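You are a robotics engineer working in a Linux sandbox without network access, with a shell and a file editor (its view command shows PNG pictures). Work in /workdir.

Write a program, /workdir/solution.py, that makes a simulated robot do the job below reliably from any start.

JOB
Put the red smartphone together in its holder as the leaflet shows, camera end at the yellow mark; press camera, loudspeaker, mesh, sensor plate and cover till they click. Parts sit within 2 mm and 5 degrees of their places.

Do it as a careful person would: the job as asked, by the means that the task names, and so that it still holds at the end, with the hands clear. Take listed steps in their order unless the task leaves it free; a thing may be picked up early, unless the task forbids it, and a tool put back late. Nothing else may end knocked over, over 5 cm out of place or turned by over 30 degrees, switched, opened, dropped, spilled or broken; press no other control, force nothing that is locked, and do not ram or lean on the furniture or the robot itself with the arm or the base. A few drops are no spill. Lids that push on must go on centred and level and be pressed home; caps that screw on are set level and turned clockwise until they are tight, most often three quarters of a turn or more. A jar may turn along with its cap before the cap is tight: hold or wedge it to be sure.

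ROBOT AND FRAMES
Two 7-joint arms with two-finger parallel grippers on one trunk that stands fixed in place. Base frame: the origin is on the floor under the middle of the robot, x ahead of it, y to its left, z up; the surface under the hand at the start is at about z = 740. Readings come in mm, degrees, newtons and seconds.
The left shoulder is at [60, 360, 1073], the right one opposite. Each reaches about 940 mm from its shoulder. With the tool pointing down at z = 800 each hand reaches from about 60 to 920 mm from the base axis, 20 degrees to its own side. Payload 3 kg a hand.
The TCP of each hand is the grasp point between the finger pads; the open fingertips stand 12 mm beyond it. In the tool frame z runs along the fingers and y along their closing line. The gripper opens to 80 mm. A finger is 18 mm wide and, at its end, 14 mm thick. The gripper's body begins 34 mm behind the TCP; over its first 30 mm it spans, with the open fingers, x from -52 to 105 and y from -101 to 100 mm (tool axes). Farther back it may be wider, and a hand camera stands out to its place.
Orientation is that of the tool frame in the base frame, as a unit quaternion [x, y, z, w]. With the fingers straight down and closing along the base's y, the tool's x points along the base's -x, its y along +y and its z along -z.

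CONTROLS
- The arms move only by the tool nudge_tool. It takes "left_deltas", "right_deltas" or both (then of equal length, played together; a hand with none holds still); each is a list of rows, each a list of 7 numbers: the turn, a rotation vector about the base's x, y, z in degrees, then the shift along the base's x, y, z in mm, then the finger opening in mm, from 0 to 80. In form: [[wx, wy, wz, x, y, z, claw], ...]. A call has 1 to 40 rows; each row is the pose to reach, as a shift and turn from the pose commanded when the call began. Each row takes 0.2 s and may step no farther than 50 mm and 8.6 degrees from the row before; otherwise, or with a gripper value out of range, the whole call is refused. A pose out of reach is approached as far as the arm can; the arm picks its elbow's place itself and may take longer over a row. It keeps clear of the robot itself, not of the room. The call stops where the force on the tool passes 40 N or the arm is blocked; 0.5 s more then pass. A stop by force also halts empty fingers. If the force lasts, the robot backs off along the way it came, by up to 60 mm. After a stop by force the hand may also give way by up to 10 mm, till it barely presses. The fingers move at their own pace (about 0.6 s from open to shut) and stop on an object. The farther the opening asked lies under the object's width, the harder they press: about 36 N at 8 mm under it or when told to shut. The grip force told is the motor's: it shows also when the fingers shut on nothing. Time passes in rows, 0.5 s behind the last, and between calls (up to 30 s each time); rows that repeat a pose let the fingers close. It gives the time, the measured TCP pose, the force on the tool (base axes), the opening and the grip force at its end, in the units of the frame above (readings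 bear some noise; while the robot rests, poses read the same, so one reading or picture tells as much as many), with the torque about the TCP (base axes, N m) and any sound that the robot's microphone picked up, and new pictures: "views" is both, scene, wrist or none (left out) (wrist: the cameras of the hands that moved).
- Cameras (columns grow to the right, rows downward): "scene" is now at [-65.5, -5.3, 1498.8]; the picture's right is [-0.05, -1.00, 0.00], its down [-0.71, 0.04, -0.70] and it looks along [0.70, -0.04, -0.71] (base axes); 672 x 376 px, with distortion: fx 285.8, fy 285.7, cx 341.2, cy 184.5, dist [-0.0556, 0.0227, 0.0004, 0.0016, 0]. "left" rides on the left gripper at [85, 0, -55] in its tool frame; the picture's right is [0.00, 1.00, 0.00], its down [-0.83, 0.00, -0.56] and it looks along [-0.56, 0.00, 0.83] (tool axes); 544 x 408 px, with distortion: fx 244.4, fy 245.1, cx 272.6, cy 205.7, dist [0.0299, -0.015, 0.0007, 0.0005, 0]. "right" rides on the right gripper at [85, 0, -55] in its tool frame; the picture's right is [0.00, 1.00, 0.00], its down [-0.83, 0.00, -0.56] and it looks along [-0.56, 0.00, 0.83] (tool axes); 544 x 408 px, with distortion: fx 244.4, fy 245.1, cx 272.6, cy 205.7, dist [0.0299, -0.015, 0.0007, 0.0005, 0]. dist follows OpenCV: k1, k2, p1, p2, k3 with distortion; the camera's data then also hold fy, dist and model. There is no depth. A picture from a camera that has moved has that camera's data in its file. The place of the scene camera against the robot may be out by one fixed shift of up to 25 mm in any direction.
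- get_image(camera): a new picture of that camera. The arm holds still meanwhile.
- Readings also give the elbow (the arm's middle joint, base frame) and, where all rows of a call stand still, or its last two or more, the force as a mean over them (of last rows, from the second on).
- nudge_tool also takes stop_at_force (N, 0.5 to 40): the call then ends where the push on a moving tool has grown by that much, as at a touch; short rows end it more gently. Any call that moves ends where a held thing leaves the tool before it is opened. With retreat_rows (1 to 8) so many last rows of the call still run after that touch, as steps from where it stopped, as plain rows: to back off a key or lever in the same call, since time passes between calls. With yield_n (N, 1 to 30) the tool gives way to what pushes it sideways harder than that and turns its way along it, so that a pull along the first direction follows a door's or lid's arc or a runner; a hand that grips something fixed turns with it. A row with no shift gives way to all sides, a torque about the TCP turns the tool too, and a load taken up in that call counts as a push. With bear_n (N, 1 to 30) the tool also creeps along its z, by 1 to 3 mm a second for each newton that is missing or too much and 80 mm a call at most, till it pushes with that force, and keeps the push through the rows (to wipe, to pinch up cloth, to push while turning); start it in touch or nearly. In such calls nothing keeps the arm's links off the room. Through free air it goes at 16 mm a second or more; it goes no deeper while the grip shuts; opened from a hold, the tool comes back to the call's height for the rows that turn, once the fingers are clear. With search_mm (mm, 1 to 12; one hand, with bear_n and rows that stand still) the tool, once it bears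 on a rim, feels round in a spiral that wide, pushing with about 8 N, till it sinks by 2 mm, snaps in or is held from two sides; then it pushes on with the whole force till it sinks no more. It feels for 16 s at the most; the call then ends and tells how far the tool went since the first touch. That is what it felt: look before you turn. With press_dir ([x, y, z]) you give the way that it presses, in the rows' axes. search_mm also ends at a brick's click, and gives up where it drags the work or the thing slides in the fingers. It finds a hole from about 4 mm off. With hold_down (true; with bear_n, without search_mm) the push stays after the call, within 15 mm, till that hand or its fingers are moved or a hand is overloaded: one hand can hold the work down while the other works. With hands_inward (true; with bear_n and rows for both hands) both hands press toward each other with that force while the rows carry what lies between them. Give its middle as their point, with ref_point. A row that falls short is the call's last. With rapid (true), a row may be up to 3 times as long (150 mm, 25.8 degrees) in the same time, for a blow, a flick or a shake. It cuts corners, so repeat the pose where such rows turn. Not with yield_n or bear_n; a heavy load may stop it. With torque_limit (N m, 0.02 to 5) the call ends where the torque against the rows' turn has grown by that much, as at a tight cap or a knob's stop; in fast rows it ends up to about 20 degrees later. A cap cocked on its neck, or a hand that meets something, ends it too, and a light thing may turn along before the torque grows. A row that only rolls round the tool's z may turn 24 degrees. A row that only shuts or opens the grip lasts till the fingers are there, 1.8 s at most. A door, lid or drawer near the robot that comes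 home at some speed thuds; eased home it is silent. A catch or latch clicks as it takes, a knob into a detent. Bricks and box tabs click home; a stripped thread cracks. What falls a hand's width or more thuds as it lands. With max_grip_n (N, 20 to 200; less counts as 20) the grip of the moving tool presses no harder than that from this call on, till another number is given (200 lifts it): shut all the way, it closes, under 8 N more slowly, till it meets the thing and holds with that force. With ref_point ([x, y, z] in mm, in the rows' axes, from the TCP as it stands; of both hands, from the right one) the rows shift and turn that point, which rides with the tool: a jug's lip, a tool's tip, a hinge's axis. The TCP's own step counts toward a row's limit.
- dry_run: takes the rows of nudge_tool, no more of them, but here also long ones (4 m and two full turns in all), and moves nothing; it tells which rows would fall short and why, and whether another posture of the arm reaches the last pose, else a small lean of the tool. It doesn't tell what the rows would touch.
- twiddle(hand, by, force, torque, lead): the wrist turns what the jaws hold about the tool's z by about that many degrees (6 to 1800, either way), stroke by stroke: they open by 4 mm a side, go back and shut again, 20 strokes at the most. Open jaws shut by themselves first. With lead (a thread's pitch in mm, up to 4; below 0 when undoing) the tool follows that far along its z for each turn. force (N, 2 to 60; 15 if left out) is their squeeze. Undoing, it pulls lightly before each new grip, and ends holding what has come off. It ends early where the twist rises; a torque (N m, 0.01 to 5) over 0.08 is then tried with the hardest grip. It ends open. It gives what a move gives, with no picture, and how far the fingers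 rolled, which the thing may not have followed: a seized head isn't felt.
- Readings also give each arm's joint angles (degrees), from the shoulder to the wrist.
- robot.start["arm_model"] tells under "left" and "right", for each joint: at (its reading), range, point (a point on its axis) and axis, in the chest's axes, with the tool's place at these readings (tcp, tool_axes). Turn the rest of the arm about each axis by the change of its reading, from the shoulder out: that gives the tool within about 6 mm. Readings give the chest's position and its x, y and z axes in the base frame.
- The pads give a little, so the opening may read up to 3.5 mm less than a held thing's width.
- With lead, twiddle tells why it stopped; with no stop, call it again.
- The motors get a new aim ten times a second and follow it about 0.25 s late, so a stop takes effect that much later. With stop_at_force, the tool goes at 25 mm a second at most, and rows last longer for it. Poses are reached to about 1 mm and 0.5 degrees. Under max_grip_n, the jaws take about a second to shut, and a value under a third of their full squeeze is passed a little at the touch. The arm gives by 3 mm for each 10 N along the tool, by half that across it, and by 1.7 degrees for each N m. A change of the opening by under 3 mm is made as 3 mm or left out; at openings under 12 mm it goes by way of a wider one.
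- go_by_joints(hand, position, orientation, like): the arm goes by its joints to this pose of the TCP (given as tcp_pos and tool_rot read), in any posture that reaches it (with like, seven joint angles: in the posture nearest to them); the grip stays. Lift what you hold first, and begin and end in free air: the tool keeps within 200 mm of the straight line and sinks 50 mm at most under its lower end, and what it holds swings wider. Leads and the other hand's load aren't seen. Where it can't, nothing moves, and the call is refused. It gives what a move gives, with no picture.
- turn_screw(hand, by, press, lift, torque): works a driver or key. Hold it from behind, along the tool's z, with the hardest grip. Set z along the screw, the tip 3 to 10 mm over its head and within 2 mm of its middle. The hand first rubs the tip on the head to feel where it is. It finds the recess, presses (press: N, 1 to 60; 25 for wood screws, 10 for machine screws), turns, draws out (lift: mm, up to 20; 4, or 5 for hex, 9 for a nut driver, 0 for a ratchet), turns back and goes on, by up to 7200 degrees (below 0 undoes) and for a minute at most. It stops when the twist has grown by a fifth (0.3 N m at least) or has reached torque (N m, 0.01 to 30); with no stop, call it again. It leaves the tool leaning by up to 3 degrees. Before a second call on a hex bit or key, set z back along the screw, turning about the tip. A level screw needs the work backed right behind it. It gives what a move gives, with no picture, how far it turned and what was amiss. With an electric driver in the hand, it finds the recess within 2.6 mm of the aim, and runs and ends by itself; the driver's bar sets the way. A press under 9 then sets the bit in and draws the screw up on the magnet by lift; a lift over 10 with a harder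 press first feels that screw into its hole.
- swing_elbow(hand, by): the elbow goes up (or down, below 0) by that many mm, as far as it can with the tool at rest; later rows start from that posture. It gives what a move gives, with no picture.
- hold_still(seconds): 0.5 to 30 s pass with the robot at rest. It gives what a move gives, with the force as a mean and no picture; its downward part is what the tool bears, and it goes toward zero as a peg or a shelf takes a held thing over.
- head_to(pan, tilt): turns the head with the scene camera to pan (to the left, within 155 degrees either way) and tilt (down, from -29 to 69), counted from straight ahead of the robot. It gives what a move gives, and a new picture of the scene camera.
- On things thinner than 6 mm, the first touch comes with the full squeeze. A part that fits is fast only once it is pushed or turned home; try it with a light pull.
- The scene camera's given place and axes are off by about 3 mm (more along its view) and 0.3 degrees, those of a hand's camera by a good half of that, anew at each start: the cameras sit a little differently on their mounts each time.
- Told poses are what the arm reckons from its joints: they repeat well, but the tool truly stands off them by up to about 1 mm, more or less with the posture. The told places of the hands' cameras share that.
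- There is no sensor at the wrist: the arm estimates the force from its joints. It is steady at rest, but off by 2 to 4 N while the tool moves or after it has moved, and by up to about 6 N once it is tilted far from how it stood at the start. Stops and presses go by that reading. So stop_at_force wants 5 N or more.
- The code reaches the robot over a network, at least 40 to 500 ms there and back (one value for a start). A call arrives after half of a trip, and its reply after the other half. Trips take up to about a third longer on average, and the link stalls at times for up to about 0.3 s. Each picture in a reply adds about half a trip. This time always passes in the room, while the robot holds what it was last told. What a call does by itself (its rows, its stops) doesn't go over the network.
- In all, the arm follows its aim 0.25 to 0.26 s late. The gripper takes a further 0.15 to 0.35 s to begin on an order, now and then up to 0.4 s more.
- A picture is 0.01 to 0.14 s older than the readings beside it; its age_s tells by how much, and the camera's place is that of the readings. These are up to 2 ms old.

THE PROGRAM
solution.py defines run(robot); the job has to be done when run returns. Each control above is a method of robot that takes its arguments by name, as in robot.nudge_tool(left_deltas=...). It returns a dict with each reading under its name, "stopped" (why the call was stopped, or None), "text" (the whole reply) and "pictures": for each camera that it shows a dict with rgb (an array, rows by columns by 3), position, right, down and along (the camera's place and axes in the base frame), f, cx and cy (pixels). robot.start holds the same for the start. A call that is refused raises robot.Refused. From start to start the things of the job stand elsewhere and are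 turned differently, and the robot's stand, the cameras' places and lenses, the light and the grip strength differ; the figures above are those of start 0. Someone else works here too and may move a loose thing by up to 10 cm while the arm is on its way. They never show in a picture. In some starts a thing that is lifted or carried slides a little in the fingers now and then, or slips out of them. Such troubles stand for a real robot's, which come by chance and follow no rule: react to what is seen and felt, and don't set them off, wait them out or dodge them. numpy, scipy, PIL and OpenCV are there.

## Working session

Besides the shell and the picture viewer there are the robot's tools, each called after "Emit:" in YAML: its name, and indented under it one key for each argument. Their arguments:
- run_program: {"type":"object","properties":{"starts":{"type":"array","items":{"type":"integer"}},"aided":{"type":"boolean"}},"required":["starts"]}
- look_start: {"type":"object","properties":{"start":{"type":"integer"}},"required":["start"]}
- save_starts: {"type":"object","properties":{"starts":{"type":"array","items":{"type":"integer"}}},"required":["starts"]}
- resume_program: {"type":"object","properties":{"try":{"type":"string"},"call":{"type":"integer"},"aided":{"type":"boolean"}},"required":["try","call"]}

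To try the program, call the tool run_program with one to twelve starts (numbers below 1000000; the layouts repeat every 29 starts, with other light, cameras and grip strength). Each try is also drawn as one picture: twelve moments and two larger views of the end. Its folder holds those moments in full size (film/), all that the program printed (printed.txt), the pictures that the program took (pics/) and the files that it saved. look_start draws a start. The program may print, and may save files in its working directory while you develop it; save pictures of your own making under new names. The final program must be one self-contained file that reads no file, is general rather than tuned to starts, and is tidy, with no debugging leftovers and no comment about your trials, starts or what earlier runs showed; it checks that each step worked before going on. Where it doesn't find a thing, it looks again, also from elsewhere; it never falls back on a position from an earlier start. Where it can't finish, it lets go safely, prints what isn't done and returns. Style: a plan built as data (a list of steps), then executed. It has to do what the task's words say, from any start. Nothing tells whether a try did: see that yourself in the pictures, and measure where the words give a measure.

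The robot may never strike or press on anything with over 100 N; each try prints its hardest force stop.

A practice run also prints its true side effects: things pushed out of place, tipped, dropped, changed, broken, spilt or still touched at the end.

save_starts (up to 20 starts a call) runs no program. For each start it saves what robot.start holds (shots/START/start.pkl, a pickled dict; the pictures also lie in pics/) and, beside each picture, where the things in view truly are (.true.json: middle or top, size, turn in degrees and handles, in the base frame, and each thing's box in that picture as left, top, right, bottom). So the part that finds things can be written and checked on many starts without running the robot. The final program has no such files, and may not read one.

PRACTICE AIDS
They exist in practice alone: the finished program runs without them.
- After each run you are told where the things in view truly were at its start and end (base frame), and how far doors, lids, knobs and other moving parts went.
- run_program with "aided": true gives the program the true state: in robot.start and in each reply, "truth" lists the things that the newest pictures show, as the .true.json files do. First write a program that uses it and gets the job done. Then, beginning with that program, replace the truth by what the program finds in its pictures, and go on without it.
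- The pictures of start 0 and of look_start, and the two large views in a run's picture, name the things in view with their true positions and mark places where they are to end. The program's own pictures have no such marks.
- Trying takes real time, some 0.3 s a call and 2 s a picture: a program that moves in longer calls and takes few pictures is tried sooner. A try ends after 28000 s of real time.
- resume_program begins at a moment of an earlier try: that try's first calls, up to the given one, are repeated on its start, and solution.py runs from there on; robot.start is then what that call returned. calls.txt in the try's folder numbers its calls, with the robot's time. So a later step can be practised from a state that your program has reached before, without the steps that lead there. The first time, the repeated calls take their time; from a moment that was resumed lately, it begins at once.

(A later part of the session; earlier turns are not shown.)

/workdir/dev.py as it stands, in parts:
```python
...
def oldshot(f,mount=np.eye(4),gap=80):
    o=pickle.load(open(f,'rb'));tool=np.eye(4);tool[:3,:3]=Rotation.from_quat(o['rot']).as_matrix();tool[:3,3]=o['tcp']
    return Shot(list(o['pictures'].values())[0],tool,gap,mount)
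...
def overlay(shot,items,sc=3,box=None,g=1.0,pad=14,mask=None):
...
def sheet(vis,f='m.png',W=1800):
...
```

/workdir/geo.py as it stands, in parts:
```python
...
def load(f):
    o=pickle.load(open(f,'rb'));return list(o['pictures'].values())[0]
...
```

View /workdir/m.png

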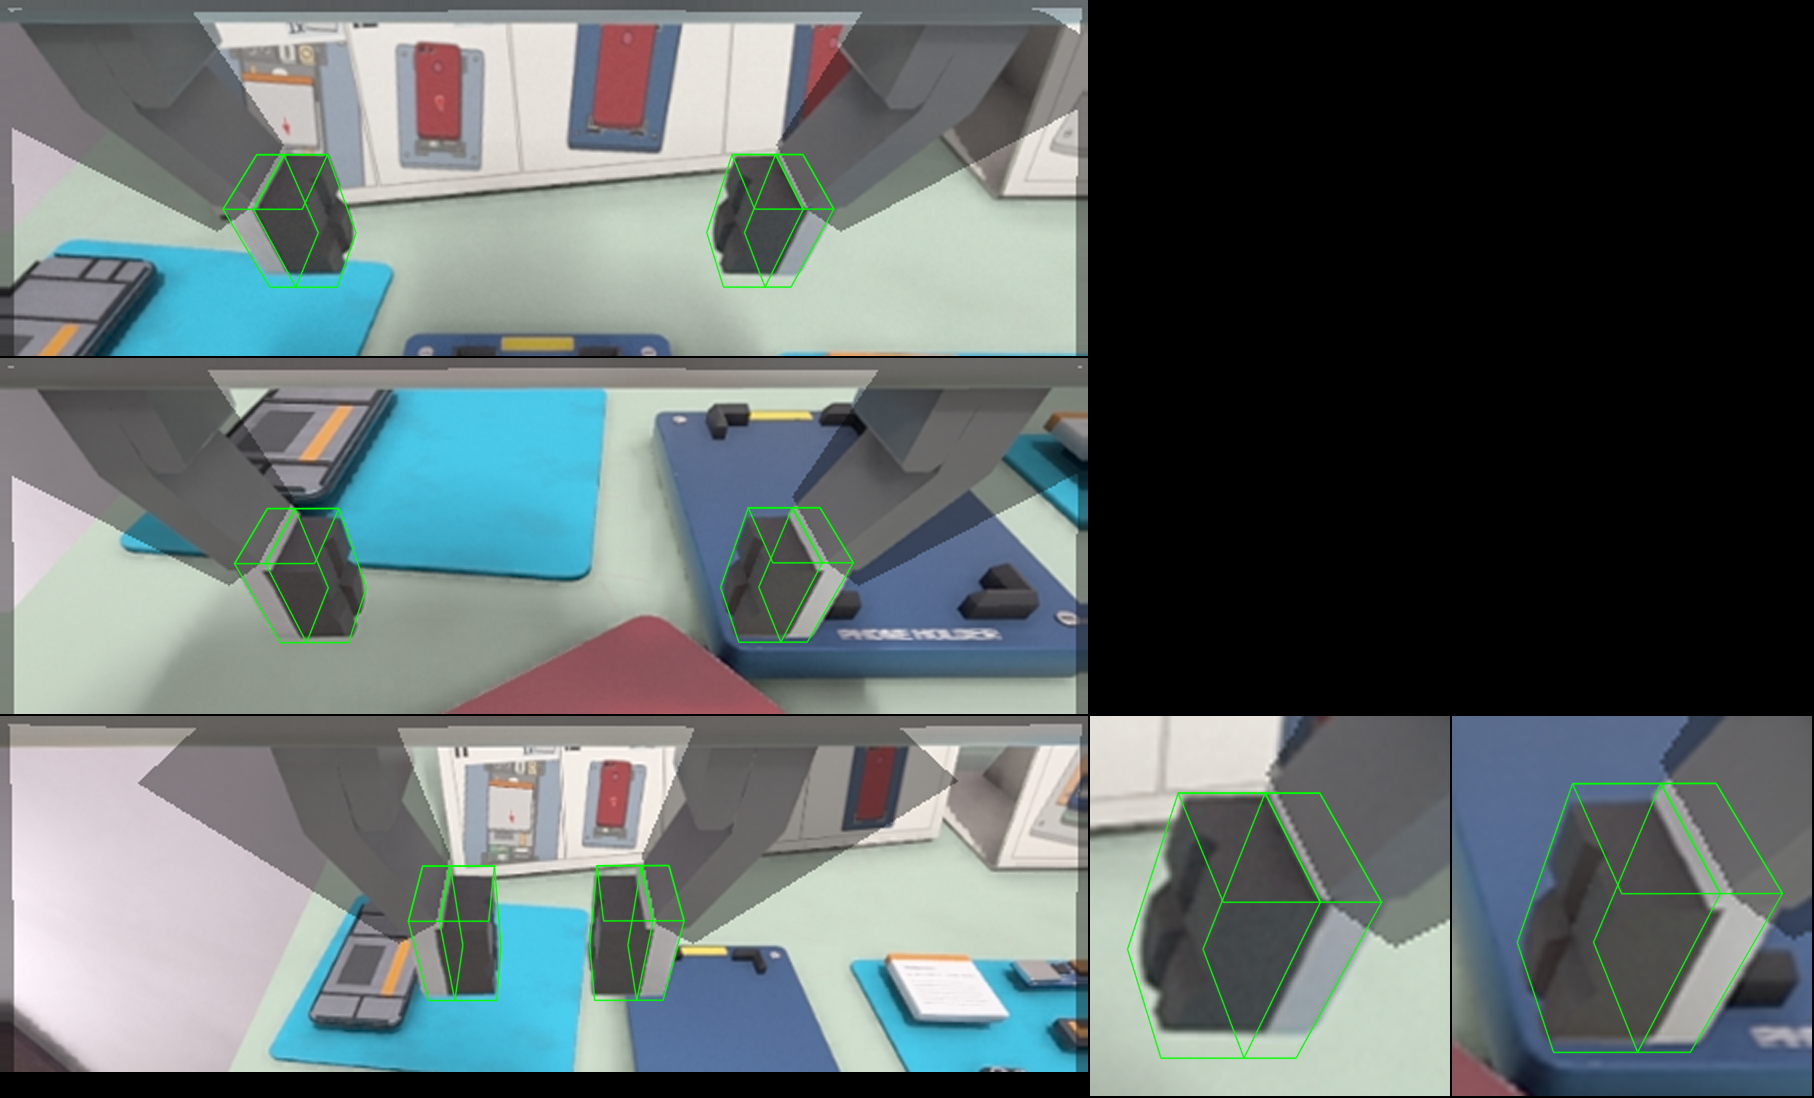

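```bash
cd /workdir && ls && cat src/a_head.py
```

```text
Ml.npy
Mr.npy
ba0.py
base.py
cl.npy
cr.npy
dev.py
f.log
gcov.py
geo.py
gfit.py
gframe.pkl
gframe.py
ghold.py
gparts.py
grid.py
h.log
hold_all.py
holders.pkl
m.png
m2.png
mont.py
o1.py
pics
runs
shots
show.py
solution.py
src
start0
t1.py
tab.py
"""Assemble the red smartphone in its holder, in the order of the leaflet.

Every thing is known as a small 3-D model. A thing is found by drawing its model
into the hand camera's picture and moving it till drawing and picture agree. Each
part is measured where it lies, again in the fingers over its place, and once more
after it has been let go.

Units are mm, degrees and newtons; poses are 4 x 4 matrices in the base frame.
A thing's own axes: y toward the phone's camera end, x to the right of that, z up
from its foot.
"""
from collections import namedtuple
from dataclasses import dataclass

import cv2
import numpy as np
from scipy.optimize import least_squares
from scipy.spatial.transform import Rotation

inv = np.linalg.inv


# ---------------------------------------------------------------- poses

def move(shift=(0, 0, 0), turn=(0, 0, 0)):
    """The pose with this shift and this rotation vector."""
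    pose = np.eye(4)
    pose[:3, :3] = Rotation.from_rotvec(np.array(turn, float), degrees=True).as_matrix()
    pose[:3, 3] = shift
    return pose


def level(place, yaw=0.0):
    return move(place, (0, 0, yaw))


def turn_of(pose):
    return Rotation.from_matrix(pose[:3, :3]).as_rotvec(degrees=True)


def gap_between(a, b):
    """Shift and turn from pose a to pose b, in the axes of a."""
    step = inv(a) @ b
    return np.r_[step[:3, 3], turn_of(step)]


def yaw_of(pose):
    return np.degrees(np.arctan2(pose[1, 0] - pose[0, 1], pose[0, 0] + pose[1, 1]))


def tilt_of(pose):
    return np.degrees(np.arccos(np.clip(pose[2, 2], -1, 1)))


def wrap(angle):
    return (angle + 180) % 360 - 180


def raised(pose, by):
    return move((0, 0, by)) @ pose


def carry(pose, points):
    return np.asarray(points, float) @ pose[:3, :3].T + pose[:3, 3]


# ---------------------------------------------------------------- models

COLOURS = {
    'black': (24, 25, 28), 'soot': (16, 17, 20), 'slate': (36, 37, 42), 'grey': (90, 88, 95),
    'silver': (135, 132, 136), 'white': (160, 157, 162), 'glass': (25, 26, 38),
    'orange': (120, 72, 40), 'gold': (150, 115, 62), 'brass': (115, 78, 35),
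    'green': (32, 70, 50), 'moss': (20, 42, 32), 'navy': (22, 32, 55), 'blue': (30, 46, 80),
    'yellow': (150, 128, 42), 'red': (100, 30, 38), 'rose': (112, 45, 58), 'flank': (50, 55, 60)}

Block = namedtuple('Block', 'outline z0 z1 top side ridge')


def outline(x, y, width, length, radius=0.0):
    """Corners of a rectangle with rounded corners."""
    radius = min(radius, width / 2 - 1e-3, length / 2 - 1e-3)
    arc = np.radians([0, 22.5, 45, 67.5, 90] if radius > 0 else [45])
    return np.array([[x + sx * (width / 2 - radius) + radius * np.cos(a + k * np.pi / 2),
                      y + sy * (length / 2 - radius) + radius * np.sin(a + k * np.pi / 2)]
                     for k, (sx, sy) in enumerate([(1, 1), (-1, 1), (-1, -1), (1, -1)]) for a in arc])


def block(x, y, width, length, radius, z0, z1, top, side=None):
    return Block(outline(x, y, width, length, radius), z0, z1, top, side, None)


def disc(x, y, diameter, z0, z1, top, side=None):
    return block(x, y, diameter, diameter, diameter, z0, z1, top, side)


def wall(x, y, width, length, z0, z1, peak):
    """A black wall whose top slopes up to a ridge."""
    reach = np.array([width, length]) / 2 - min(width, length) / 2
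    ridge = [[*(np.array([x, y]) + s * reach), peak] for s in (-1, 1)]
    return Block(outline(x, y, width, length), z0, z1, None, 'black', np.array(ridge))


@dataclass(frozen=True)
class Model:
    size: tuple             # width, length, height
    blocks: list            # drawn in this order, lowest first
    symmetric: bool = False  # the same after half a turn


SIDES = (-1, 1)
FLOOR = 3.0                 # the pockets' floor over the frame's foot
RIDGE = 1.8                 # the pockets' walls over their floor
HOLDER_TOP = 12.0           # over the table
MAT_TOP = 3.0
PLINTH_TOP = 10.0


def pocket_wall(x, y, width, length):
    return wall(x, y, width, length, FLOOR, FLOOR + 0.6, FLOOR + RIDGE)


MODELS = {
    'holder': Model((110.8, 158.8, 0.0), [
        block(0, 0, 110.8, 158.8, 5, -HOLDER_TOP, 0, 'blue', 'flank'),
        block(0, 73.8, 30.1, 7.1, 0, 0, 0.1, 'yellow'),
        *[disc(46 * a, 68 * b, 5.9, 0, 1, 'white') for a in SIDES for b in SIDES],
        *[wall(31.9 * a, 58.5 * b, 4.8, 17.8, 0, 4.7, 8.3) for a in SIDES for b in SIDES],
        *[wall(25.4 * a, 65.0 * b, 17.8, 4.8, 0, 4.7, 8.3) for a in SIDES for b in SIDES]]),
    'frame': Model((58.0, 124.0, FLOOR), [
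        block(0, 0, 58, 124, 8.1, 0, 1.6, 'slate', 'flank'),
        block(0, 0, 54.4, 120.6, 6.2, 1.6, FLOOR, 'grey', 'slate'),
        block(-9, -9.7, 22, 40, 0, FLOOR, FLOOR, 'soot'),
        block(14, -9.7, 7, 54, 0, FLOOR, FLOOR, 'orange'),
        *[pocket_wall(0, 59.65 * a, 44, 1.1) for a in SIDES],
        *[pocket_wall(26.65 * a, 0, 1.1, 110) for a in SIDES],
        *[pocket_wall(0, y, 53.3, 2) for y in (44.5, 19.7, -39.1)],
        *[pocket_wall(25.4 * a, 32.1, 2, 24.8) for a in SIDES],
        *[pocket_wall(x, 52.1, 2, 15.1) for x in (-0.3, 13.85)],
        pocket_wall(0.3, -49.4, 2, 20.5)]),
    'camera': Model((23.8, 12.8, 4.4), [
        block(0, 0, 23.8, 12.8, 3.5, 0, 4.4, 'black', 'soot'),
        disc(5.5, 0, 6.6, 4.4, 6.6, 'silver', 'flank'), disc(-5.5, 0, 9.4, 4.4, 6.6, 'silver', 'flank'),
        disc(5.5, 0, 3.5, 6.6, 6.6, 'glass'), disc(-5.5, 0, 6.4, 6.6, 6.6, 'glass')]),
    'earpiece': Model((11.4, 12.8, 5.0), [
        block(0, 0, 11.4, 12.8, 1, 0, 5, 'silver', 'flank'),
        block(0, 0, 2.9, 8.9, 1.2, 5, 5, 'soot')], True),
    'motor': Model((10.4, 12.8, 5.0), [
        block(0, 0, 10.4, 12.8, 3.3, 0, 5, 'gold', 'flank'),
        disc(0, 0, 7.2, 5, 5, 'brass'), disc(0, 0, 5.8, 5, 5, 'gold')], True),
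    'loudspeaker': Model((24.0, 18.2, 4.0), [
        block(0, 0, 23.9, 18.1, 3.4, 0, 4, 'slate', 'black'),
        block(0, -4.15, 19, 4.4, 0, 4, 4, 'soot'),
        *[block(0, -4.15 + 3.85 * a, 17.9, 0.9, 0, 4, 4.3, None, 'black') for a in SIDES],
        *[block(10.9 * a, -4.15, 0.9, 5.4, 0, 4, 4.3, None, 'black') for a in SIDES],
        block(0, 4.47, 14.75, 6.7, 0.3, 4, 4.85, 'silver', 'flank')]),
    'mesh': Model((20.0, 5.8, 3.0), [
        block(0, 0, 20, 5.8, 1.35, 0, 3, 'black', 'soot'),
        *[block(2.38 * k, 0, 1.4, 2.6, 0, 3, 3, 'grey') for k in range(-3, 4)]], True),
    'port board': Model((24.6, 18.2, 4.0), [
        block(0, 0, 24.6, 18.2, 3.2, 0, 1.1, 'moss', 'moss'),
        block(0, 5.43, 22.2, 7.25, 0, 1.1, 3.8, 'green', 'moss'),
        block(-6.36, -5.2, 6.1, 7.3, 0.8, 1.1, 3.9, 'black', 'soot'),
        block(4, -5.2, 9.05, 7.4, 1.2, 1.1, 4.1, 'silver', 'flank'),
        block(3, 5.4, 10.1, 3.2, 0.4, 3.8, 4.3, 'gold')]),
    'main board': Model((48.0, 22.0, 3.5), [
        block(0, 0, 48, 22, 0.8, 0, 1, 'navy', 'navy'),
        block(4.37, 3, 9, 9, 0, 1, 1.5, 'soot', 'soot'),
        block(18.35, 0, 11.15, 19.3, 0.5, 1, 3.5, 'orange', 'slate'),
        block(-13.9, 0, 20.25, 19.3, 0.5, 1, 3.5, 'silver', 'flank')]),
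    'sensor plate': Model((51.4, 22.0, 2.2), [
        *[block(25.2 * a, 0, 1, 20.2, 0, -2, 0, None, 'black') for a in SIDES],
        block(0, 0, 51.4, 22, 1.4, 0, 2.2, 'slate', 'black'),
        block(-19.14, 0, 3.57, 16.2, 0, 2.2, 2.2, 'orange'), block(-12, 0, 13, 3.57, 0, 2.2, 2.2, 'orange'),
        block(0, 0, 12.2, 14.2, 5.05, 2.2, 2.65, 'white')]),
    'battery': Model((51.4, 56.0, 5.6), [
        block(0, 0, 51.4, 56, 1.4, 0, 5.6, 'white', 'silver'),
        block(0, 24.9, 51.4, 6.2, 0, 5.6, 5.6, 'orange')]),
    'cover': Model((58.0, 124.0, 9.8), [
        block(0, 0, 58, 124, 8.1, 0, 9.8, 'red', 'flank'),
        disc(-19, 52.3, 9, 9.8, 9.8, 'black'), disc(-8, 52.3, 6.2, 9.8, 9.8, 'black'),
        block(0, 31.7, 10.8, 14, 4.6, 9.8, 9.8, 'rose')]),
}

TIP = 12.0                  # fingertips beyond the TCP
FINGER_WIDTH = 18.0
FINGER_THICK = 14.0
DOWN = move(turn=(0, 180, 0))   # fingers straight down, hand camera on the robot's side
TIPS = move((0, 0, TIP)) @ DOWN  # tool to the point between the fingertips; its z runs back up the fingers


def finger_model(gap):
    """The black pads and the metal behind them, from the point between the fingertips."""
    return Model((FINGER_WIDTH, gap + 2 * FINGER_THICK, 18.0), [
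        *[block(0, a * (gap / 2 + 11.3), FINGER_WIDTH, 5.4, 0, 0, 18, 'white', 'silver') for a in SIDES],
        *[block(0, a * (gap / 2 + 4.3), FINGER_WIDTH, 8.6, 0, 0, 18, 'slate', 'black') for a in SIDES]])
```

```bash
cd /workdir && cat src/b_vision.py && cat dev.py && cat base.py && cat t1.py
```

```text
# ---------------------------------------------------------------- pictures

class Shot:
    """A picture without distortion, with the poses of its camera and its hand."""

    def __init__(self, picture, tool=None, gap=80.0, mount=np.eye(4)):
        self.lens = np.array([[picture['f'], 0, picture['cx']],
                              [0, picture.get('fy', picture['f']), picture['cy']], [0, 0, 1]])
        height, width = picture['rgb'].shape[:2]
        maps = cv2.initUndistortRectifyMap(self.lens, np.array(picture.get('dist', np.zeros(5)), float),
                                           None, self.lens, (width, height), cv2.CV_32FC1)
        self.rgb = cv2.remap(picture['rgb'].astype(np.float32), *maps, cv2.INTER_CUBIC,
                             borderMode=cv2.BORDER_REPLICATE)
        self.inside = (maps[0] > 2) & (maps[0] < width - 3) & (maps[1] > 2) & (maps[1] < height - 3)
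        axes = np.stack([picture['right'], picture['down'], picture['along']], axis=1)
        self.told = move(picture['position'], Rotation.from_matrix(axes).as_rotvec(degrees=True))
        self.tool, self.gap = tool, gap
        self.set_mount(mount)

    def set_mount(self, mount):
        """Correct the told camera pose; mask the hand, without and with its fingertips."""
        self.camera = self.told @ mount
        self.open_view = self.clear = self.inside
        if self.tool is None:
            return
        tips = self.tool @ TIPS
        hand = np.zeros(self.inside.shape, np.uint8)
        hand[int(self.pixels(carry(tips, [40, 0, 45]))[1]):] = 1
        for a in SIDES:
            link = [[x, a * (self.gap / 2 + y), z] for x in (-11, 11)
                    for y, z in ((9, 19), (16, 15), (16, 46), (45, 40))]
            fill_hull(hand, self.pixels(carry(tips, link)))
        self.open_view = self.inside & (hand == 0)
        for _, points in faces(self, finger_model(self.gap), tips):
            fill_hull(hand, points)
        self.clear = self.inside & (grown(hand, 2) == 0)

    def matrix(self, pose):
        return self.lens @ (inv(self.camera) @ pose)[:3]

    def pixels(self, points):
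        image = carry(inv(self.camera), points) @ self.lens.T
        return image[..., :2] / np.maximum(image[..., 2:], 1e-3)

    def from_above(self, centre, span, scale):
        """The level plane through centre, seen from above: picture, what of it is seen, pixel to base xy."""
        size = int(span * scale)
        to_base = np.array([[1 / scale, 0, centre[0] - span / 2], [0, -1 / scale, centre[1] + span / 2], [0, 0, 1]])
        plane = self.matrix(move((0, 0, centre[2])))[:, [0, 1, 3]] @ to_base
        flags = cv2.INTER_LINEAR | cv2.WARP_INVERSE_MAP
        seen = cv2.warpPerspective(self.clear.astype(np.float32), plane, (size, size), flags=flags) > 0.99
        columns, rows = np.meshgrid(np.arange(size), np.arange(size))
        seen &= plane[2, 0] * columns + plane[2, 1] * rows + plane[2, 2] > 0
        return cv2.warpPerspective(self.rgb, plane, (size, size), flags=flags), seen, to_base


def fill_hull(mask, points):
    hull = cv2.convexHull(np.clip(points, -3000, 3000).astype(np.float32))
    cv2.fillConvexPoly(mask, np.round(hull).astype(np.int32), 1)


def grown(mask, by):
    return cv2.dilate(mask, cv2.getStructuringElement(cv2.MORPH_ELLIPSE, (2 * by + 1, 2 * by + 1)))


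def project_faces(matrix, model):
    """The model as convex patches of colour, in drawing order."""
    def pixels(image):
        return (image[:, :2] / np.maximum(image[:, 2:], 1e-3)).astype(np.float32)

    patches = []
    for part in model.blocks:
        flat = part.outline @ matrix[:, :2].T + matrix[:, 3]
        top = flat + part.z1 * matrix[:, 2]
        if part.side:
            corners = [top, flat + part.z0 * matrix[:, 2]]
            if part.ridge is not None:
                corners.append(part.ridge @ matrix[:, :3].T + matrix[:, 3])
            patches.append((part.side, pixels(np.vstack(corners))))
        if part.top:
            patches.append((part.top, pixels(top)))
    return patches


def faces(shot, model, pose):
    return project_faces(shot.matrix(pose), model)


def draw(patches, box, sharpness=1.25):
    """Each colour's share of each pixel in the box, and the share that no patch covers."""
    left, top, width, height = box
    shares, rest = {}, np.ones((height, width), np.float32)
    for colour, points in reversed(patches):
        share = shares.setdefault(colour, np.zeros_like(rest))
        x0, y0 = np.maximum(np.floor(points.min(axis=0)) - 3, (left, top)).astype(int)
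        x1, y1 = np.minimum(np.ceil(points.max(axis=0)) + 4, (left + width, top + height)).astype(int)
        if x0 >= x1 or y0 >= y1:
            continue
        hull = cv2.convexHull(points)[:, 0]
        edges = np.roll(hull, -1, axis=0) - hull
        lengths = np.hypot(*edges.T)
        real = lengths > 0.01
        if real.sum() < 3:
            continue
        normals = np.stack([-edges[real, 1], edges[real, 0]], axis=1) / lengths[real, None]
        by_row = normals[:, 1:] * np.arange(y0, y1, dtype=np.float32) - (normals * hull[real]).sum(1, keepdims=True)
        by_column = normals[:, :1] * np.arange(x0, x1, dtype=np.float32)
        depth = (by_row[:, :, None] + by_column[:, None, :]).min(axis=0)
        window = np.s_[y0 - top:y1 - top, x0 - left:x1 - left]
        cover = (0.5 + 0.5 * np.tanh(depth * np.float32(sharpness))) * rest[window]
        share[window] += cover
        rest[window] -= cover
    return shares, rest


class Comparison:
    """One picture against the drawing of a thing in front of its scenery."""

    def __init__(self, shot, model, pose, behind, before, held, blur):
        self.shot, self.model, self.blur = shot, model, blur
        region = np.zeros(shot.clear.shape, np.uint8)
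        for _, points in faces(shot, model, pose):
            fill_hull(region, points)
        hidden = np.zeros_like(region)
        for other, its_pose in before:
            for _, points in faces(shot, other, its_pose):
                fill_hull(hidden, points)
        region = grown(region, int(4 + 2 * blur)) & (shot.open_view if held else shot.clear) & (1 - grown(hidden, 2))
        self.pixels = int(region.sum())
        if self.pixels < 80:
            return
        self.box = left, top, width, height = cv2.boundingRect(region)
        self.mask = region[top:top + height, left:left + width].astype(np.float32)
        self.used = self.mask > 0
        self.norms = [self.smooth(self.mask, s) + 1e-6 for s in (blur, 3 + 2 * blur)]
        self.seen = self.edges(shot.rgb[top:top + height, left:left + width])
        backdrop, bare = draw([], self.box)
        layers = []
        for other, its_pose in reversed(behind):
            backdrop, rest = draw(faces(shot, other, its_pose), self.box)
            layers += [share * bare for share in backdrop.values() if (share * bare).sum() > 2]
            bare = bare * rest
        self.backdrop = np.stack(layers + [bare], axis=2)

    @staticmethod
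    def smooth(image, sigma):
        return cv2.GaussianBlur(image, (0, 0), sigma).reshape(image.shape) if sigma else image

    def edges(self, image):
        """Band-pass within the mask, so that soft shadows count for little."""
        image = image * self.mask[..., None]
        fine = self.smooth(image, self.blur) / self.norms[0][..., None]
        return (fine - 0.9 * self.smooth(image, 3 + 2 * self.blur) / self.norms[1][..., None])[self.used].astype(float)

    def layers(self, pose):
        shares, rest = draw(faces(self.shot, self.model, pose), self.box)
        return list(shares), np.concatenate([np.stack(list(shares.values()), axis=2),
                                             self.backdrop * rest[..., None]], axis=2)

    def linearise(self, pose, axes):
        """Normal equations for a small move along the axes, and how much of the picture the thing explains."""
        names, layers = self.layers(pose)
        basis, own = self.edges(layers), len(names)
        usual = np.array([COLOURS[name] for name in names], float)
        rest = np.linalg.pinv(basis[:, own:], 1e-4)
        drawn = basis[:, :own] @ usual
        drawn -= basis[:, own:] @ (rest @ drawn)
        gain = np.clip((drawn * self.seen).sum() / ((drawn ** 2).sum() + 1e-6), 0.4, 3.0)
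        misfit = ((self.seen - basis[:, own:] @ (rest @ self.seen) - gain * drawn) ** 2).sum()
        scenery = self.edges(self.backdrop)
        without = ((self.seen - scenery @ (np.linalg.pinv(scenery, 1e-4) @ self.seen)) ** 2).sum()
        pull = np.r_[np.full(own, 0.3 + self.blur), np.full(basis.shape[1] - own, 0.01)]
        wanted = np.vstack([gain * usual, np.full((basis.shape[1] - own, 3), 60.0)])
        weight = np.ones(len(basis))
        for _ in range(3):
            solve = inv(basis.T @ (basis * weight[:, None]) + np.diag(pull))
            colours = solve @ (basis.T @ (self.seen * weight[:, None]) + pull[:, None] * wanted)
            error = self.seen - basis @ colours
            weight = 1 / (1 + (error ** 2).mean(axis=1) / (9 * gain) ** 2)
        slopes = []
        for axis in axes:
            step = np.eye(6)[axis] * 0.05
            change = (self.layers(pose @ move(step[:3], step[3:]))[1] - layers) @ colours.astype(np.float32)
            slope = self.edges(change) / 0.05
            slopes.append((slope - basis @ (solve @ (basis.T @ (slope * weight[:, None])))).ravel())
        slopes = np.array(slopes).reshape(len(axes), error.size)
        weighted = slopes * np.repeat(weight, 3) / (20 * gain) ** 2
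        return weighted @ slopes.T, weighted @ error.ravel(), misfit, without


Fit = namedtuple('Fit', 'pose score')
ROUGH = (3.0, 2.2, 1.5, 1.0, 0.6, 0, 0, 0)
FINE = (1.2, 0.7, 0, 0, 0)


def fit(shots, model, guess, spread, behind=(), before=(), held=False, blurs=FINE):
    """The pose near the guess at which the model looks most like the pictures.

    spread tells how far the guess may be off along and about the thing's own axes (0 holds an axis).
    The score is the part of the contrast in the thing's region that the thing explains.
    """
    spread = np.array(spread, float)
    axes = np.flatnonzero(spread)
    pose, score = guess, 0.0
    for blur in blurs:
        views = [Comparison(shot, model, pose, behind, before, held, blur) for shot in shots]
        terms = [view.linearise(pose, axes) for view in views if view.pixels >= 80]
        if not terms:
            return Fit(guess, 0.0)
        stiffness, force, misfit, without = (sum(term) for term in zip(*terms))
        step = np.zeros(6)
        step[axes] = np.linalg.solve(stiffness + np.diag(spread[axes] ** -2),
                                     force - gap_between(guess, pose)[axes] / spread[axes] ** 2)
        step /= max(1.0, np.abs(step[:3]).max() / (1 + blur), np.abs(step[3:]).max() / 5)
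        pose, score = pose @ move(step[:3], step[3:]), 1 - misfit / without
    return Fit(pose, score)

import pickle,sys,os
os.environ.setdefault('OMP_NUM_THREADS','1');os.environ.setdefault('OPENBLAS_NUM_THREADS','1')
import glob
for f in sorted(glob.glob('/workdir/src/[a-d]_*.py')): exec(compile(open(f).read(),f,'exec'))
np.set_printoptions(precision=2,suppress=True,linewidth=200)
def oldshot(f,mount=np.eye(4),gap=80):
    o=pickle.load(open(f,'rb'));tool=np.eye(4);tool[:3,:3]=Rotation.from_quat(o['rot']).as_matrix();tool[:3,3]=o['tcp']
    return Shot(list(o['pictures'].values())[0],tool,gap,mount)
def desc(T): return np.r_[T[:3,3],Rotation.from_matrix(T[:3,:3]).as_euler('xyz',degrees=True)].round(2)
def overlay(shot,items,sc=3,box=None,g=1.0,pad=14,mask=None):
    P=[p for m,T in items for p in faces(shot,m,T)]
    if box is None:
        A=np.vstack([p for _,p in faces(shot,*items[-1])]);lo=np.maximum(A.min(0)-pad,0).astype(int);hi=np.minimum(A.max(0)+pad,shot.rgb.shape[1::-1]).astype(int);box=(*lo,*hi)
    x0,y0,x1,y1=box
    src=shot.rgb*g
    if mask is not None: src=src*(0.5+0.5*mask[...,None])
    im=cv2.resize((255*np.clip(src[y0:y1,x0:x1]/255,0,1)**.7).astype(np.uint8),None,fx=sc,fy=sc,interpolation=cv2.INTER_CUBIC)
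    for _,p in P:
        h=cv2.convexHull(p)[:,0];cv2.polylines(im,[np.clip(((h-[x0,y0]+.5)*sc-.5)*16,-1e6,1e6).astype(np.int32)],True,(0,255,0),1,cv2.LINE_AA,4)
    return im[::-1,::-1].copy()
def sheet(vis,f='m.png',W=1800):
    rows=[];cur=[]
    for v in vis:
        v=v[:,:W]
        if sum(c.shape[1]+2 for c in cur)+v.shape[1]>W: rows.append(cur);cur=[]
        cur.append(v)
    rows.append(cur);out=[]
    W=max(sum(c.shape[1]+2 for c in r) for r in rows)
    for r in rows:
        h=max(c.shape[0] for c in r);im=np.zeros((h+2,W,3),np.uint8);x=0
        for c in r: im[:c.shape[0],x:x+c.shape[1]]=c;x+=c.shape[1]+2
        out.append(im)
    cv2.imwrite(f,np.vstack(out)[...,::-1])
import numpy as np, pickle, json
from scipy.spatial.transform import Rotation as Rot
DOWN=Rot.from_quat([0,1,0,0])
def ori(yaw=0,pitch=0):
    # pitch>0 tips the fingers forward (camera looks further ahead)
    return Rot.from_euler('z',yaw,degrees=True)*Rot.from_euler('y',-pitch,degrees=True)*DOWN
class Arm:
    def __init__(s,robot,side):
        s.r=robot;s.side=side;st=robot.start
        s.p=np.array(st[side+'_tcp_pos'],float);s.R=Rot.from_quat(st[side+'_tool_rot']);s.w=min(80,st[side+'_grip_width']);s.last=st
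    def go(s,p=None,R=None,w=None,step=40,hold=1,**kw):
        p=s.p if p is None else np.array(p,float);R=s.R if R is None else R;w=s.w if w is None else w
        d=p-s.p;rv=(R*s.R.inv()).as_rotvec(degrees=True)
        n=int(max(1,np.ceil(np.linalg.norm(d)/step),np.ceil(np.linalg.norm(rv)/8)))
        rows=[[*(rv*min(1,i/n)),*(d*min(1,i/n)),w] for i in range(1,n+1+hold)]
        o=s.r.nudge_tool(**{s.side+'_deltas':[[float(x) for x in r] for r in rows]},**kw)
        s.last=o;s.w=w
        mp=np.array(o[s.side+'_tcp_pos'])
        if o['stopped'] or np.linalg.norm(mp-p)>2.5: print('   !!',[l for l in o['text'].split('\n') if not l.startswith(('left','right','chest','head','time'))]);s.p=mp;s.R=Rot.from_quat(o[s.side+'_tool_rot'])
        else: s.p=p;s.R=R
        print(s.side,'t',o['time_s'],'cmd',np.round(p,1),'at',mp,'F',o[s.side+'_ft_force'],'w',o[s.side+'_grip_width'],o[s.side+'_finger_force'],o['stopped'])
        return o
    def snap(s,name):
        o=s.r.get_image(camera=s.side)
        d={k:v for k,v in o.items()}
        d['tcp']=s.last[s.side+'_tcp_pos'];d['rot']=s.last[s.side+'_tool_rot']
        pickle.dump(d,open(name+'.pkl','wb'))
        return o

def lookat(T,d,yaw,pitch):
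    R=ori(yaw,pitch);c=np.array(T,float)-d*R.apply([-0.56,0,0.83])
    return c-R.apply([85,0,-55]),R
from dev import *
import time
R='runs/006_start0/'
def handeye(S,P):
    C=[inv(s.camera)@p for s,p in zip(S,P)]
    def res(x):
        M=move(x[:3],x[3:6]);T=P[0]@move(x[6:9],x[9:12])
        return np.concatenate([gap_between(T,s.told@M@c)/[.3,.3,.3,.1,.1,.1] for s,c in zip(S,C)]+[x[:6]/[2,2,4,.3,.3,.3]])
    r=least_squares(res,np.zeros(12),loss='soft_l1');print(r.x[:6],np.sqrt(np.diag(inv(r.jac.T@r.jac)))[:6],desc(P[0]@move(r.x[6:9],r.x[9:12])));print(r.fun[:-6].reshape(-1,6)*[.3,.3,.3,.1,.1,.1])
    return move(r.x[:3],r.x[3:6])
t=time.time()
M=move([-1.9,.2,-3.1],[-.2,-.1,.1]);S=[oldshot(R+f'holder_{k}.pkl',M) for k in range(14)]
F=[fit([s],MODELS['holder'],level((747.5,-30.4,751.8),-90),[2]*3+[1]*3) for s in S];print(np.round([f.score for f in F],2),time.time()-t)
Mr=handeye(S,[f.pose for f in F])
M=move([.4,2.45,-3.54]);S2=[oldshot(R+f'frame_{k}.pkl',M) for k in range(15)]
F=[fit([s],MODELS['frame'],level((814.1,185.1,750.7),-94.6),[2]*3+[1]*3) for s in S2];print(np.round([f.score for f in F],2))
Ml=handeye(S2,[f.pose for f in F])
np.save('Mr.npy',Mr);np.save('Ml.npy',Ml)
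S=[oldshot(R+f'holder_4.pkl',Mr),oldshot(R+'cover_0.pkl',Ml),oldshot('runs/005_start0/fing20.pkl',Ml,20)]
sheet([overlay(s,[(finger_model(s.gap),s.tool@TIPS)],2,(0,230,544,408),mask=s.open_view) for s in S]+[overlay(s,[(finger_model(s.gap),s.tool@TIPS)],4,(110,255,200,350),mask=s.open_view) for s in S[:2]],W=1900)
```

View /workdir/start0/pics/000_scene.png

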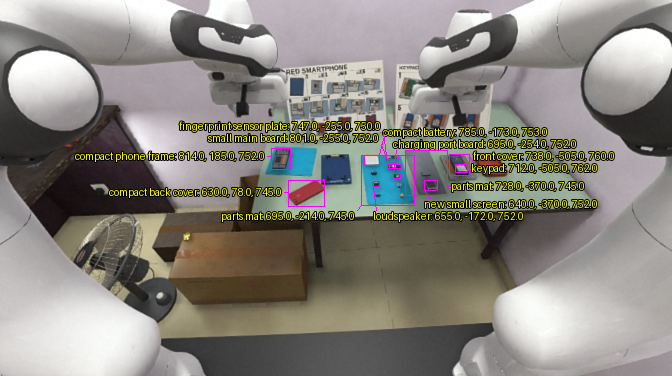

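```bash
cd /workdir && cat shots/0/pics/*scene*.true.json | head -c 3500; ls shots/0/pics runs runs/005_start0
```

```text
{"time_s": 0.0, "things": [{"name": "compact phone frame", "centre": [814.0, 185.0, 752.0], "size": [58.0, 124.0, 5.0], "yaw": -95.0, "tilt": 0, "foot_top_z": [750.0, 755.0], "box": [271, 148, 290, 169]}, {"name": "earpiece", "centre": [643.0, -254.0, 752.0], "size": [11.0, 13.0, 5.0], "yaw": -87.0, "tilt": 0, "foot_top_z": [750.0, 755.0]}, {"name": "vibration motor", "centre": [593.0, -254.0, 752.0], "size": [10.0, 13.0, 5.0], "yaw": -93.0, "tilt": 0, "foot_top_z": [750.0, 755.0]}, {"name": "charging port board", "centre": [695.0, -254.0, 752.0], "size": [25.0, 18.0, 4.0], "yaw": -93.0, "tilt": 0, "foot_top_z": [750.0, 754.0], "box": [393, 173, 400, 178]}, {"name": "small main board", "centre": [801.0, -255.0, 752.0], "size": [48.0, 22.0, 4.0], "yaw": -88.0, "tilt": 0, "foot_top_z": [750.0, 754.0], "box": [385, 155, 398, 159]}, {"name": "compact battery", "centre": [785.0, -173.0, 753.0], "size": [51.0, 56.0, 6.0], "yaw": -92.0, "tilt": 0, "foot_top_z": [750.0, 756.0], "box": [364, 155, 379, 165]}, {"name": "twin camera", "centre": [711.0, -172.0, 753.0], "size": [24.0, 13.0, 7.0], "yaw": -94.0, "tilt": 0, "foot_top_z": [750.0, 757.0]}, {"name": "loudspeaker", "centre": [655.0, -172.0, 752.0], "size": [24.0, 18.0, 5.0], "yaw": -87.0, "tilt": 0, "foot_top_z": [750.0, 755.0], "box": [373, 181, 379, 186]}, {"name": "slotted speaker mesh", "centre": [599.0, -172.0, 751.0], "size": [20.0, 6.0, 3.0], "yaw": -90.0, "tilt": 0, "foot_top_z": [750.0, 753.0]}, {"name": "fingerprint sensor plate", "centre": [747.0, -255.0, 750.0], "size": [51.0, 22.0, 5.0], "yaw": -92.0, "tilt": 0, "foot_top_z": [748.0, 753.0], "box": [387, 164, 401, 168]}, {"name": "compact back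 cover", "centre": [630.0, 78.0, 745.0], "size": [58.0, 124.0, 10.0], "yaw": 35.0, "tilt": 0, "foot_top_z": [740.0, 750.0], "box": [288, 180, 324, 206]}, {"name": "new small screen", "centre": [640.0, -370.0, 752.0], "size": [34.0, 44.0, 4.0], "yaw": -90.0, "tilt": 0, "foot_top_z": [750.0, 754.0], "box": [424, 180, 437, 190]}, {"name": "parts mat", "centre": [728.0, -370.0, 745.0], "size": [104.0, 250.0, 10.0], "yaw": -90.0, "tilt": 0, "foot_top_z": [740.0, 750.0], "box": [405, 150, 447, 195]}, {"name": "parts mat", "centre": [695.0, -214.0, 745.0], "size": [164.0, 260.0, 10.0], "yaw": -90.0, "tilt": 0, "foot_top_z": [740.0, 750.0], "box": [361, 155, 414, 205]}, {"name": "keypad", "centre": [712.0, -505.0, 762.0], "size": [38.0, 44.0, 8.0], "yaw": -90.0, "tilt": 0, "foot_top_z": [758.0, 766.0], "box": [455, 164, 467, 172]}, {"name": "front cover", "centre": [738.0, -505.0, 760.0], "size": [48.0, 112.0, 9.0], "yaw": -90.0, "tilt": 0, "foot_top_z": [756.0, 765.0], "box": [449, 154, 469, 175]}]}runs:
002_start1
004_start0
005_start0
006_start0

runs/005_start0:
calls.txt
cover0.pkl
cover1.pkl
cover2.pkl
film
film.png
fing0.pkl
fing10.pkl
fing20.pkl
fing40.pkl
fing60.pkl
frame0.pkl
frame1.pkl
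frame2.pkl
frame3.pkl
frame4.pkl
frame5.pkl
frame6.pkl
frame7.pkl
holder0.pkl
holder1.pkl
holder2.pkl
holder3.pkl
holder4.pkl
holder5.pkl
holder6.pkl
leaf0.pkl
leaf1.pkl
leaf2.pkl
leaf3.pkl
leaf4.pkl
leaf5.pkl
pics
printed.txt
solution.py

shots/0/pics:
000_left.json
000_left.png
000_left.true.json
000_right.json
000_right.png
000_right.true.json
000_scene.json
000_scene.png
000_scene.true.json
```

```bash
cd /workdir && cat > f1.py <<'E'
from dev import *
Mr=np.load('Mr.npy');Ml=np.load('Ml.npy')
vis=[]
for g in (60,40,20,10,0):
    s=oldshot(f'runs/005_start0/fing{g}.pkl',Ml,g)
    vis.append(overlay(s,[],3,(150,240,400,380),g=1.2))
s=oldshot('runs/006_start0/holder_4.pkl',Mr)
vis.append(overlay(s,[],6,(100,255,210,360),g=1.2))
vis.append(overlay(s,[],6,(335,255,445,360),g=1.2))
sheet(vis,W=1520)
E
python3 f1.py; grep -n fing runs/005_start0/solution.py; tail -12 runs/005_start0/printed.txt
```

```text
5:    # pitch>0 tips the fingers forward (camera looks further ahead)
21:        print(s.side,'t',o['time_s'],'cmd',np.round(p,1),'at',mp,'F',o[s.side+'_ft_force'],'w',o[s.side+'_grip_width'],o[s.side+'_finger_force'],o['stopped'])
50:        L.go(w=w,hold=4);L.snap(f'fing{w}')
right t 54.4 cmd [750. -30. 785.] at [750.  -29.5 784.9] F [1.1, -0.6, -0.3] w 80.0 0.1 None
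right t 56.0 cmd [700. -30. 785.] at [700.2 -29.9 784.8] F [1.0, 0.8, -0.2] w 80.0 0.1 None
right t 57.2 cmd [750. -30. 785.] at [749.5 -30.4 784.1] F [-0.6, 0.0, -1.2] w 80.0 0.0 None
{'stopped': None, 'text': 'right hand would fall short: row 12, 13, 14, 15, 16, 17, 18, 19, 20 (row 12: the arm is stretched; short by 5.0 mm and 0.0 degrees; no clear posture reaches the last pose from here)', 'right hand would fall short': 'row 12, 13, 14, 15, 16, 17, 18, 19, 20 (row 12: the arm is stretched; short by 5.0 mm and 0.0 degrees; no clear posture reaches the last pose from here)', 'truth': [{'name': 'compact phone frame', 'centre': [814.0, 185.0, 752.0], 'size': [58.0, 124.0, 5.0], 'yaw': -95.0, 'tilt': 0, 'foot_top_z': [750.0, 755.0]}, {'name': 'charging port board', 'centre': [695.0, -254.0, 752.0], 'size': [25.0, 18.0, 4.0], 'yaw': -93.0, 'tilt': 0, 'foot_top_z': [750.0, 754.0]}, {'name': 'small main board', 'centre': [801.0, -255.0, 752.0], 'size': [48.0, 22.0, 4.0], 'yaw': -88.0, 'tilt': 0, 'foot_top_z': [750.0, 754.0]}, {'name': 'compact battery', 'centre': [785.0, -173.0, 753.0], 'size': [51.0, 56.0, 6.0], 'yaw': -92.0, 'tilt': 0, 'foot_top_z': [750.0, 756.0]}, {'name': 'loudspeaker', 'centre': [655.0, -172.0, 752.0], 'size': [24.0, 18.0, 5.0], 'yaw': -87.0, 'tilt': 0, 'foot_top_z': [750.0, 755.0]}, {'name': 'fingerprint sensor plate', 'centre': [747.0, -255.0, 750.0], 'size': [51.0, 22.0, 5.0], 'yaw': -92.0, 'tilt': 0, 'foot_top_z': [748.0, 753.0]}, {'name': 'compact back cover', 'centre': [630.0, 78.0, 745.0], 'size': [58.0, 124.0, 10.0], 'yaw': 35.0, 'tilt': 0, 'foot_top_z': [740.0, 750.0]}, {'name': 'parts mat', 'centre': [695.0, -214.0, 745.0], 'size': [164.0, 260.0, 10.0], 'yaw': -90.0, 'tilt': 0, 'foot_top_z': [740.0, 750.0]}, {'name': 'parts mat', 'centre': [809.0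, 141.0, 745.0], 'size': [180.0, 170.0, 10.0], 'yaw': -97.0, 'tilt': 0, 'foot_top_z': [740.0, 750.0]}, {'name': 'leaflet', 'centre': [1049.0, -45.0, 873.0], 'size': [420.0, 193.0, 265.0], 'yaw': -81.0, 'tilt': 0, 'foot_top_z': [740.0, 1005.0]}, {'name': 'parts mat', 'centre': [728.0, -370.0, 745.0], 'size': [104.0, 250.0, 10.0], 'yaw': -90.0, 'tilt': 0, 'foot_top_z': [740.0, 750.0]}, {'name': 'new small screen', 'centre': [640.0, -370.0, 752.0], 'size': [34.0, 44.0, 4.0], 'yaw': -90.0, 'tilt': 0, 'foot_top_z': [750.0, 754.0]}], 'pictures': {}}
right t 60.5 cmd [ 750. -100.  900.] at [750.1 -99.9 900.4] F [1.1, 0.4, -1.5] w 80.0 0.1 None
right t 62.3 cmd [ 900. -120.  960.] at [ 899.9 -119.8  959.4] F [0.6, 1.4, 0.4] w 80.0 0.0 None
right t 63.7 cmd [ 960. -120.  960.] at [ 959.6 -119.9  960. ] F [1.8, 1.7, 0.4] w 80.0 0.1 None
right t 65.1 cmd [ 965. -190.  960.] at [ 964.7 -189.5  959.7] F [2.2, 1.5, 0.0] w 80.0 0.0 None
right t 66.3 cmd [ 945. -150.  900.] at [ 944.6 -149.7  899.8] F [0.1, -0.4, -0.5] w 80.0 0.2 None
right t 67.7 cmd [925. -40. 930.] at [925.1 -39.8 930.2] F [1.4, 1.2, -1.0] w 80.0 0.2 None
right t 70.0 cmd [ 750. -200. 1000.] at [ 749.7 -200.5  999.8] F [-0.4, 1.8, -1.2] w 80.0 0.0 None
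right t 71.8 cmd [ 600. -300. 1000.] at [ 599.7 -299.8 1000.5] F [0.6, 0.0, -1.5] w 80.0 0.1 None
```

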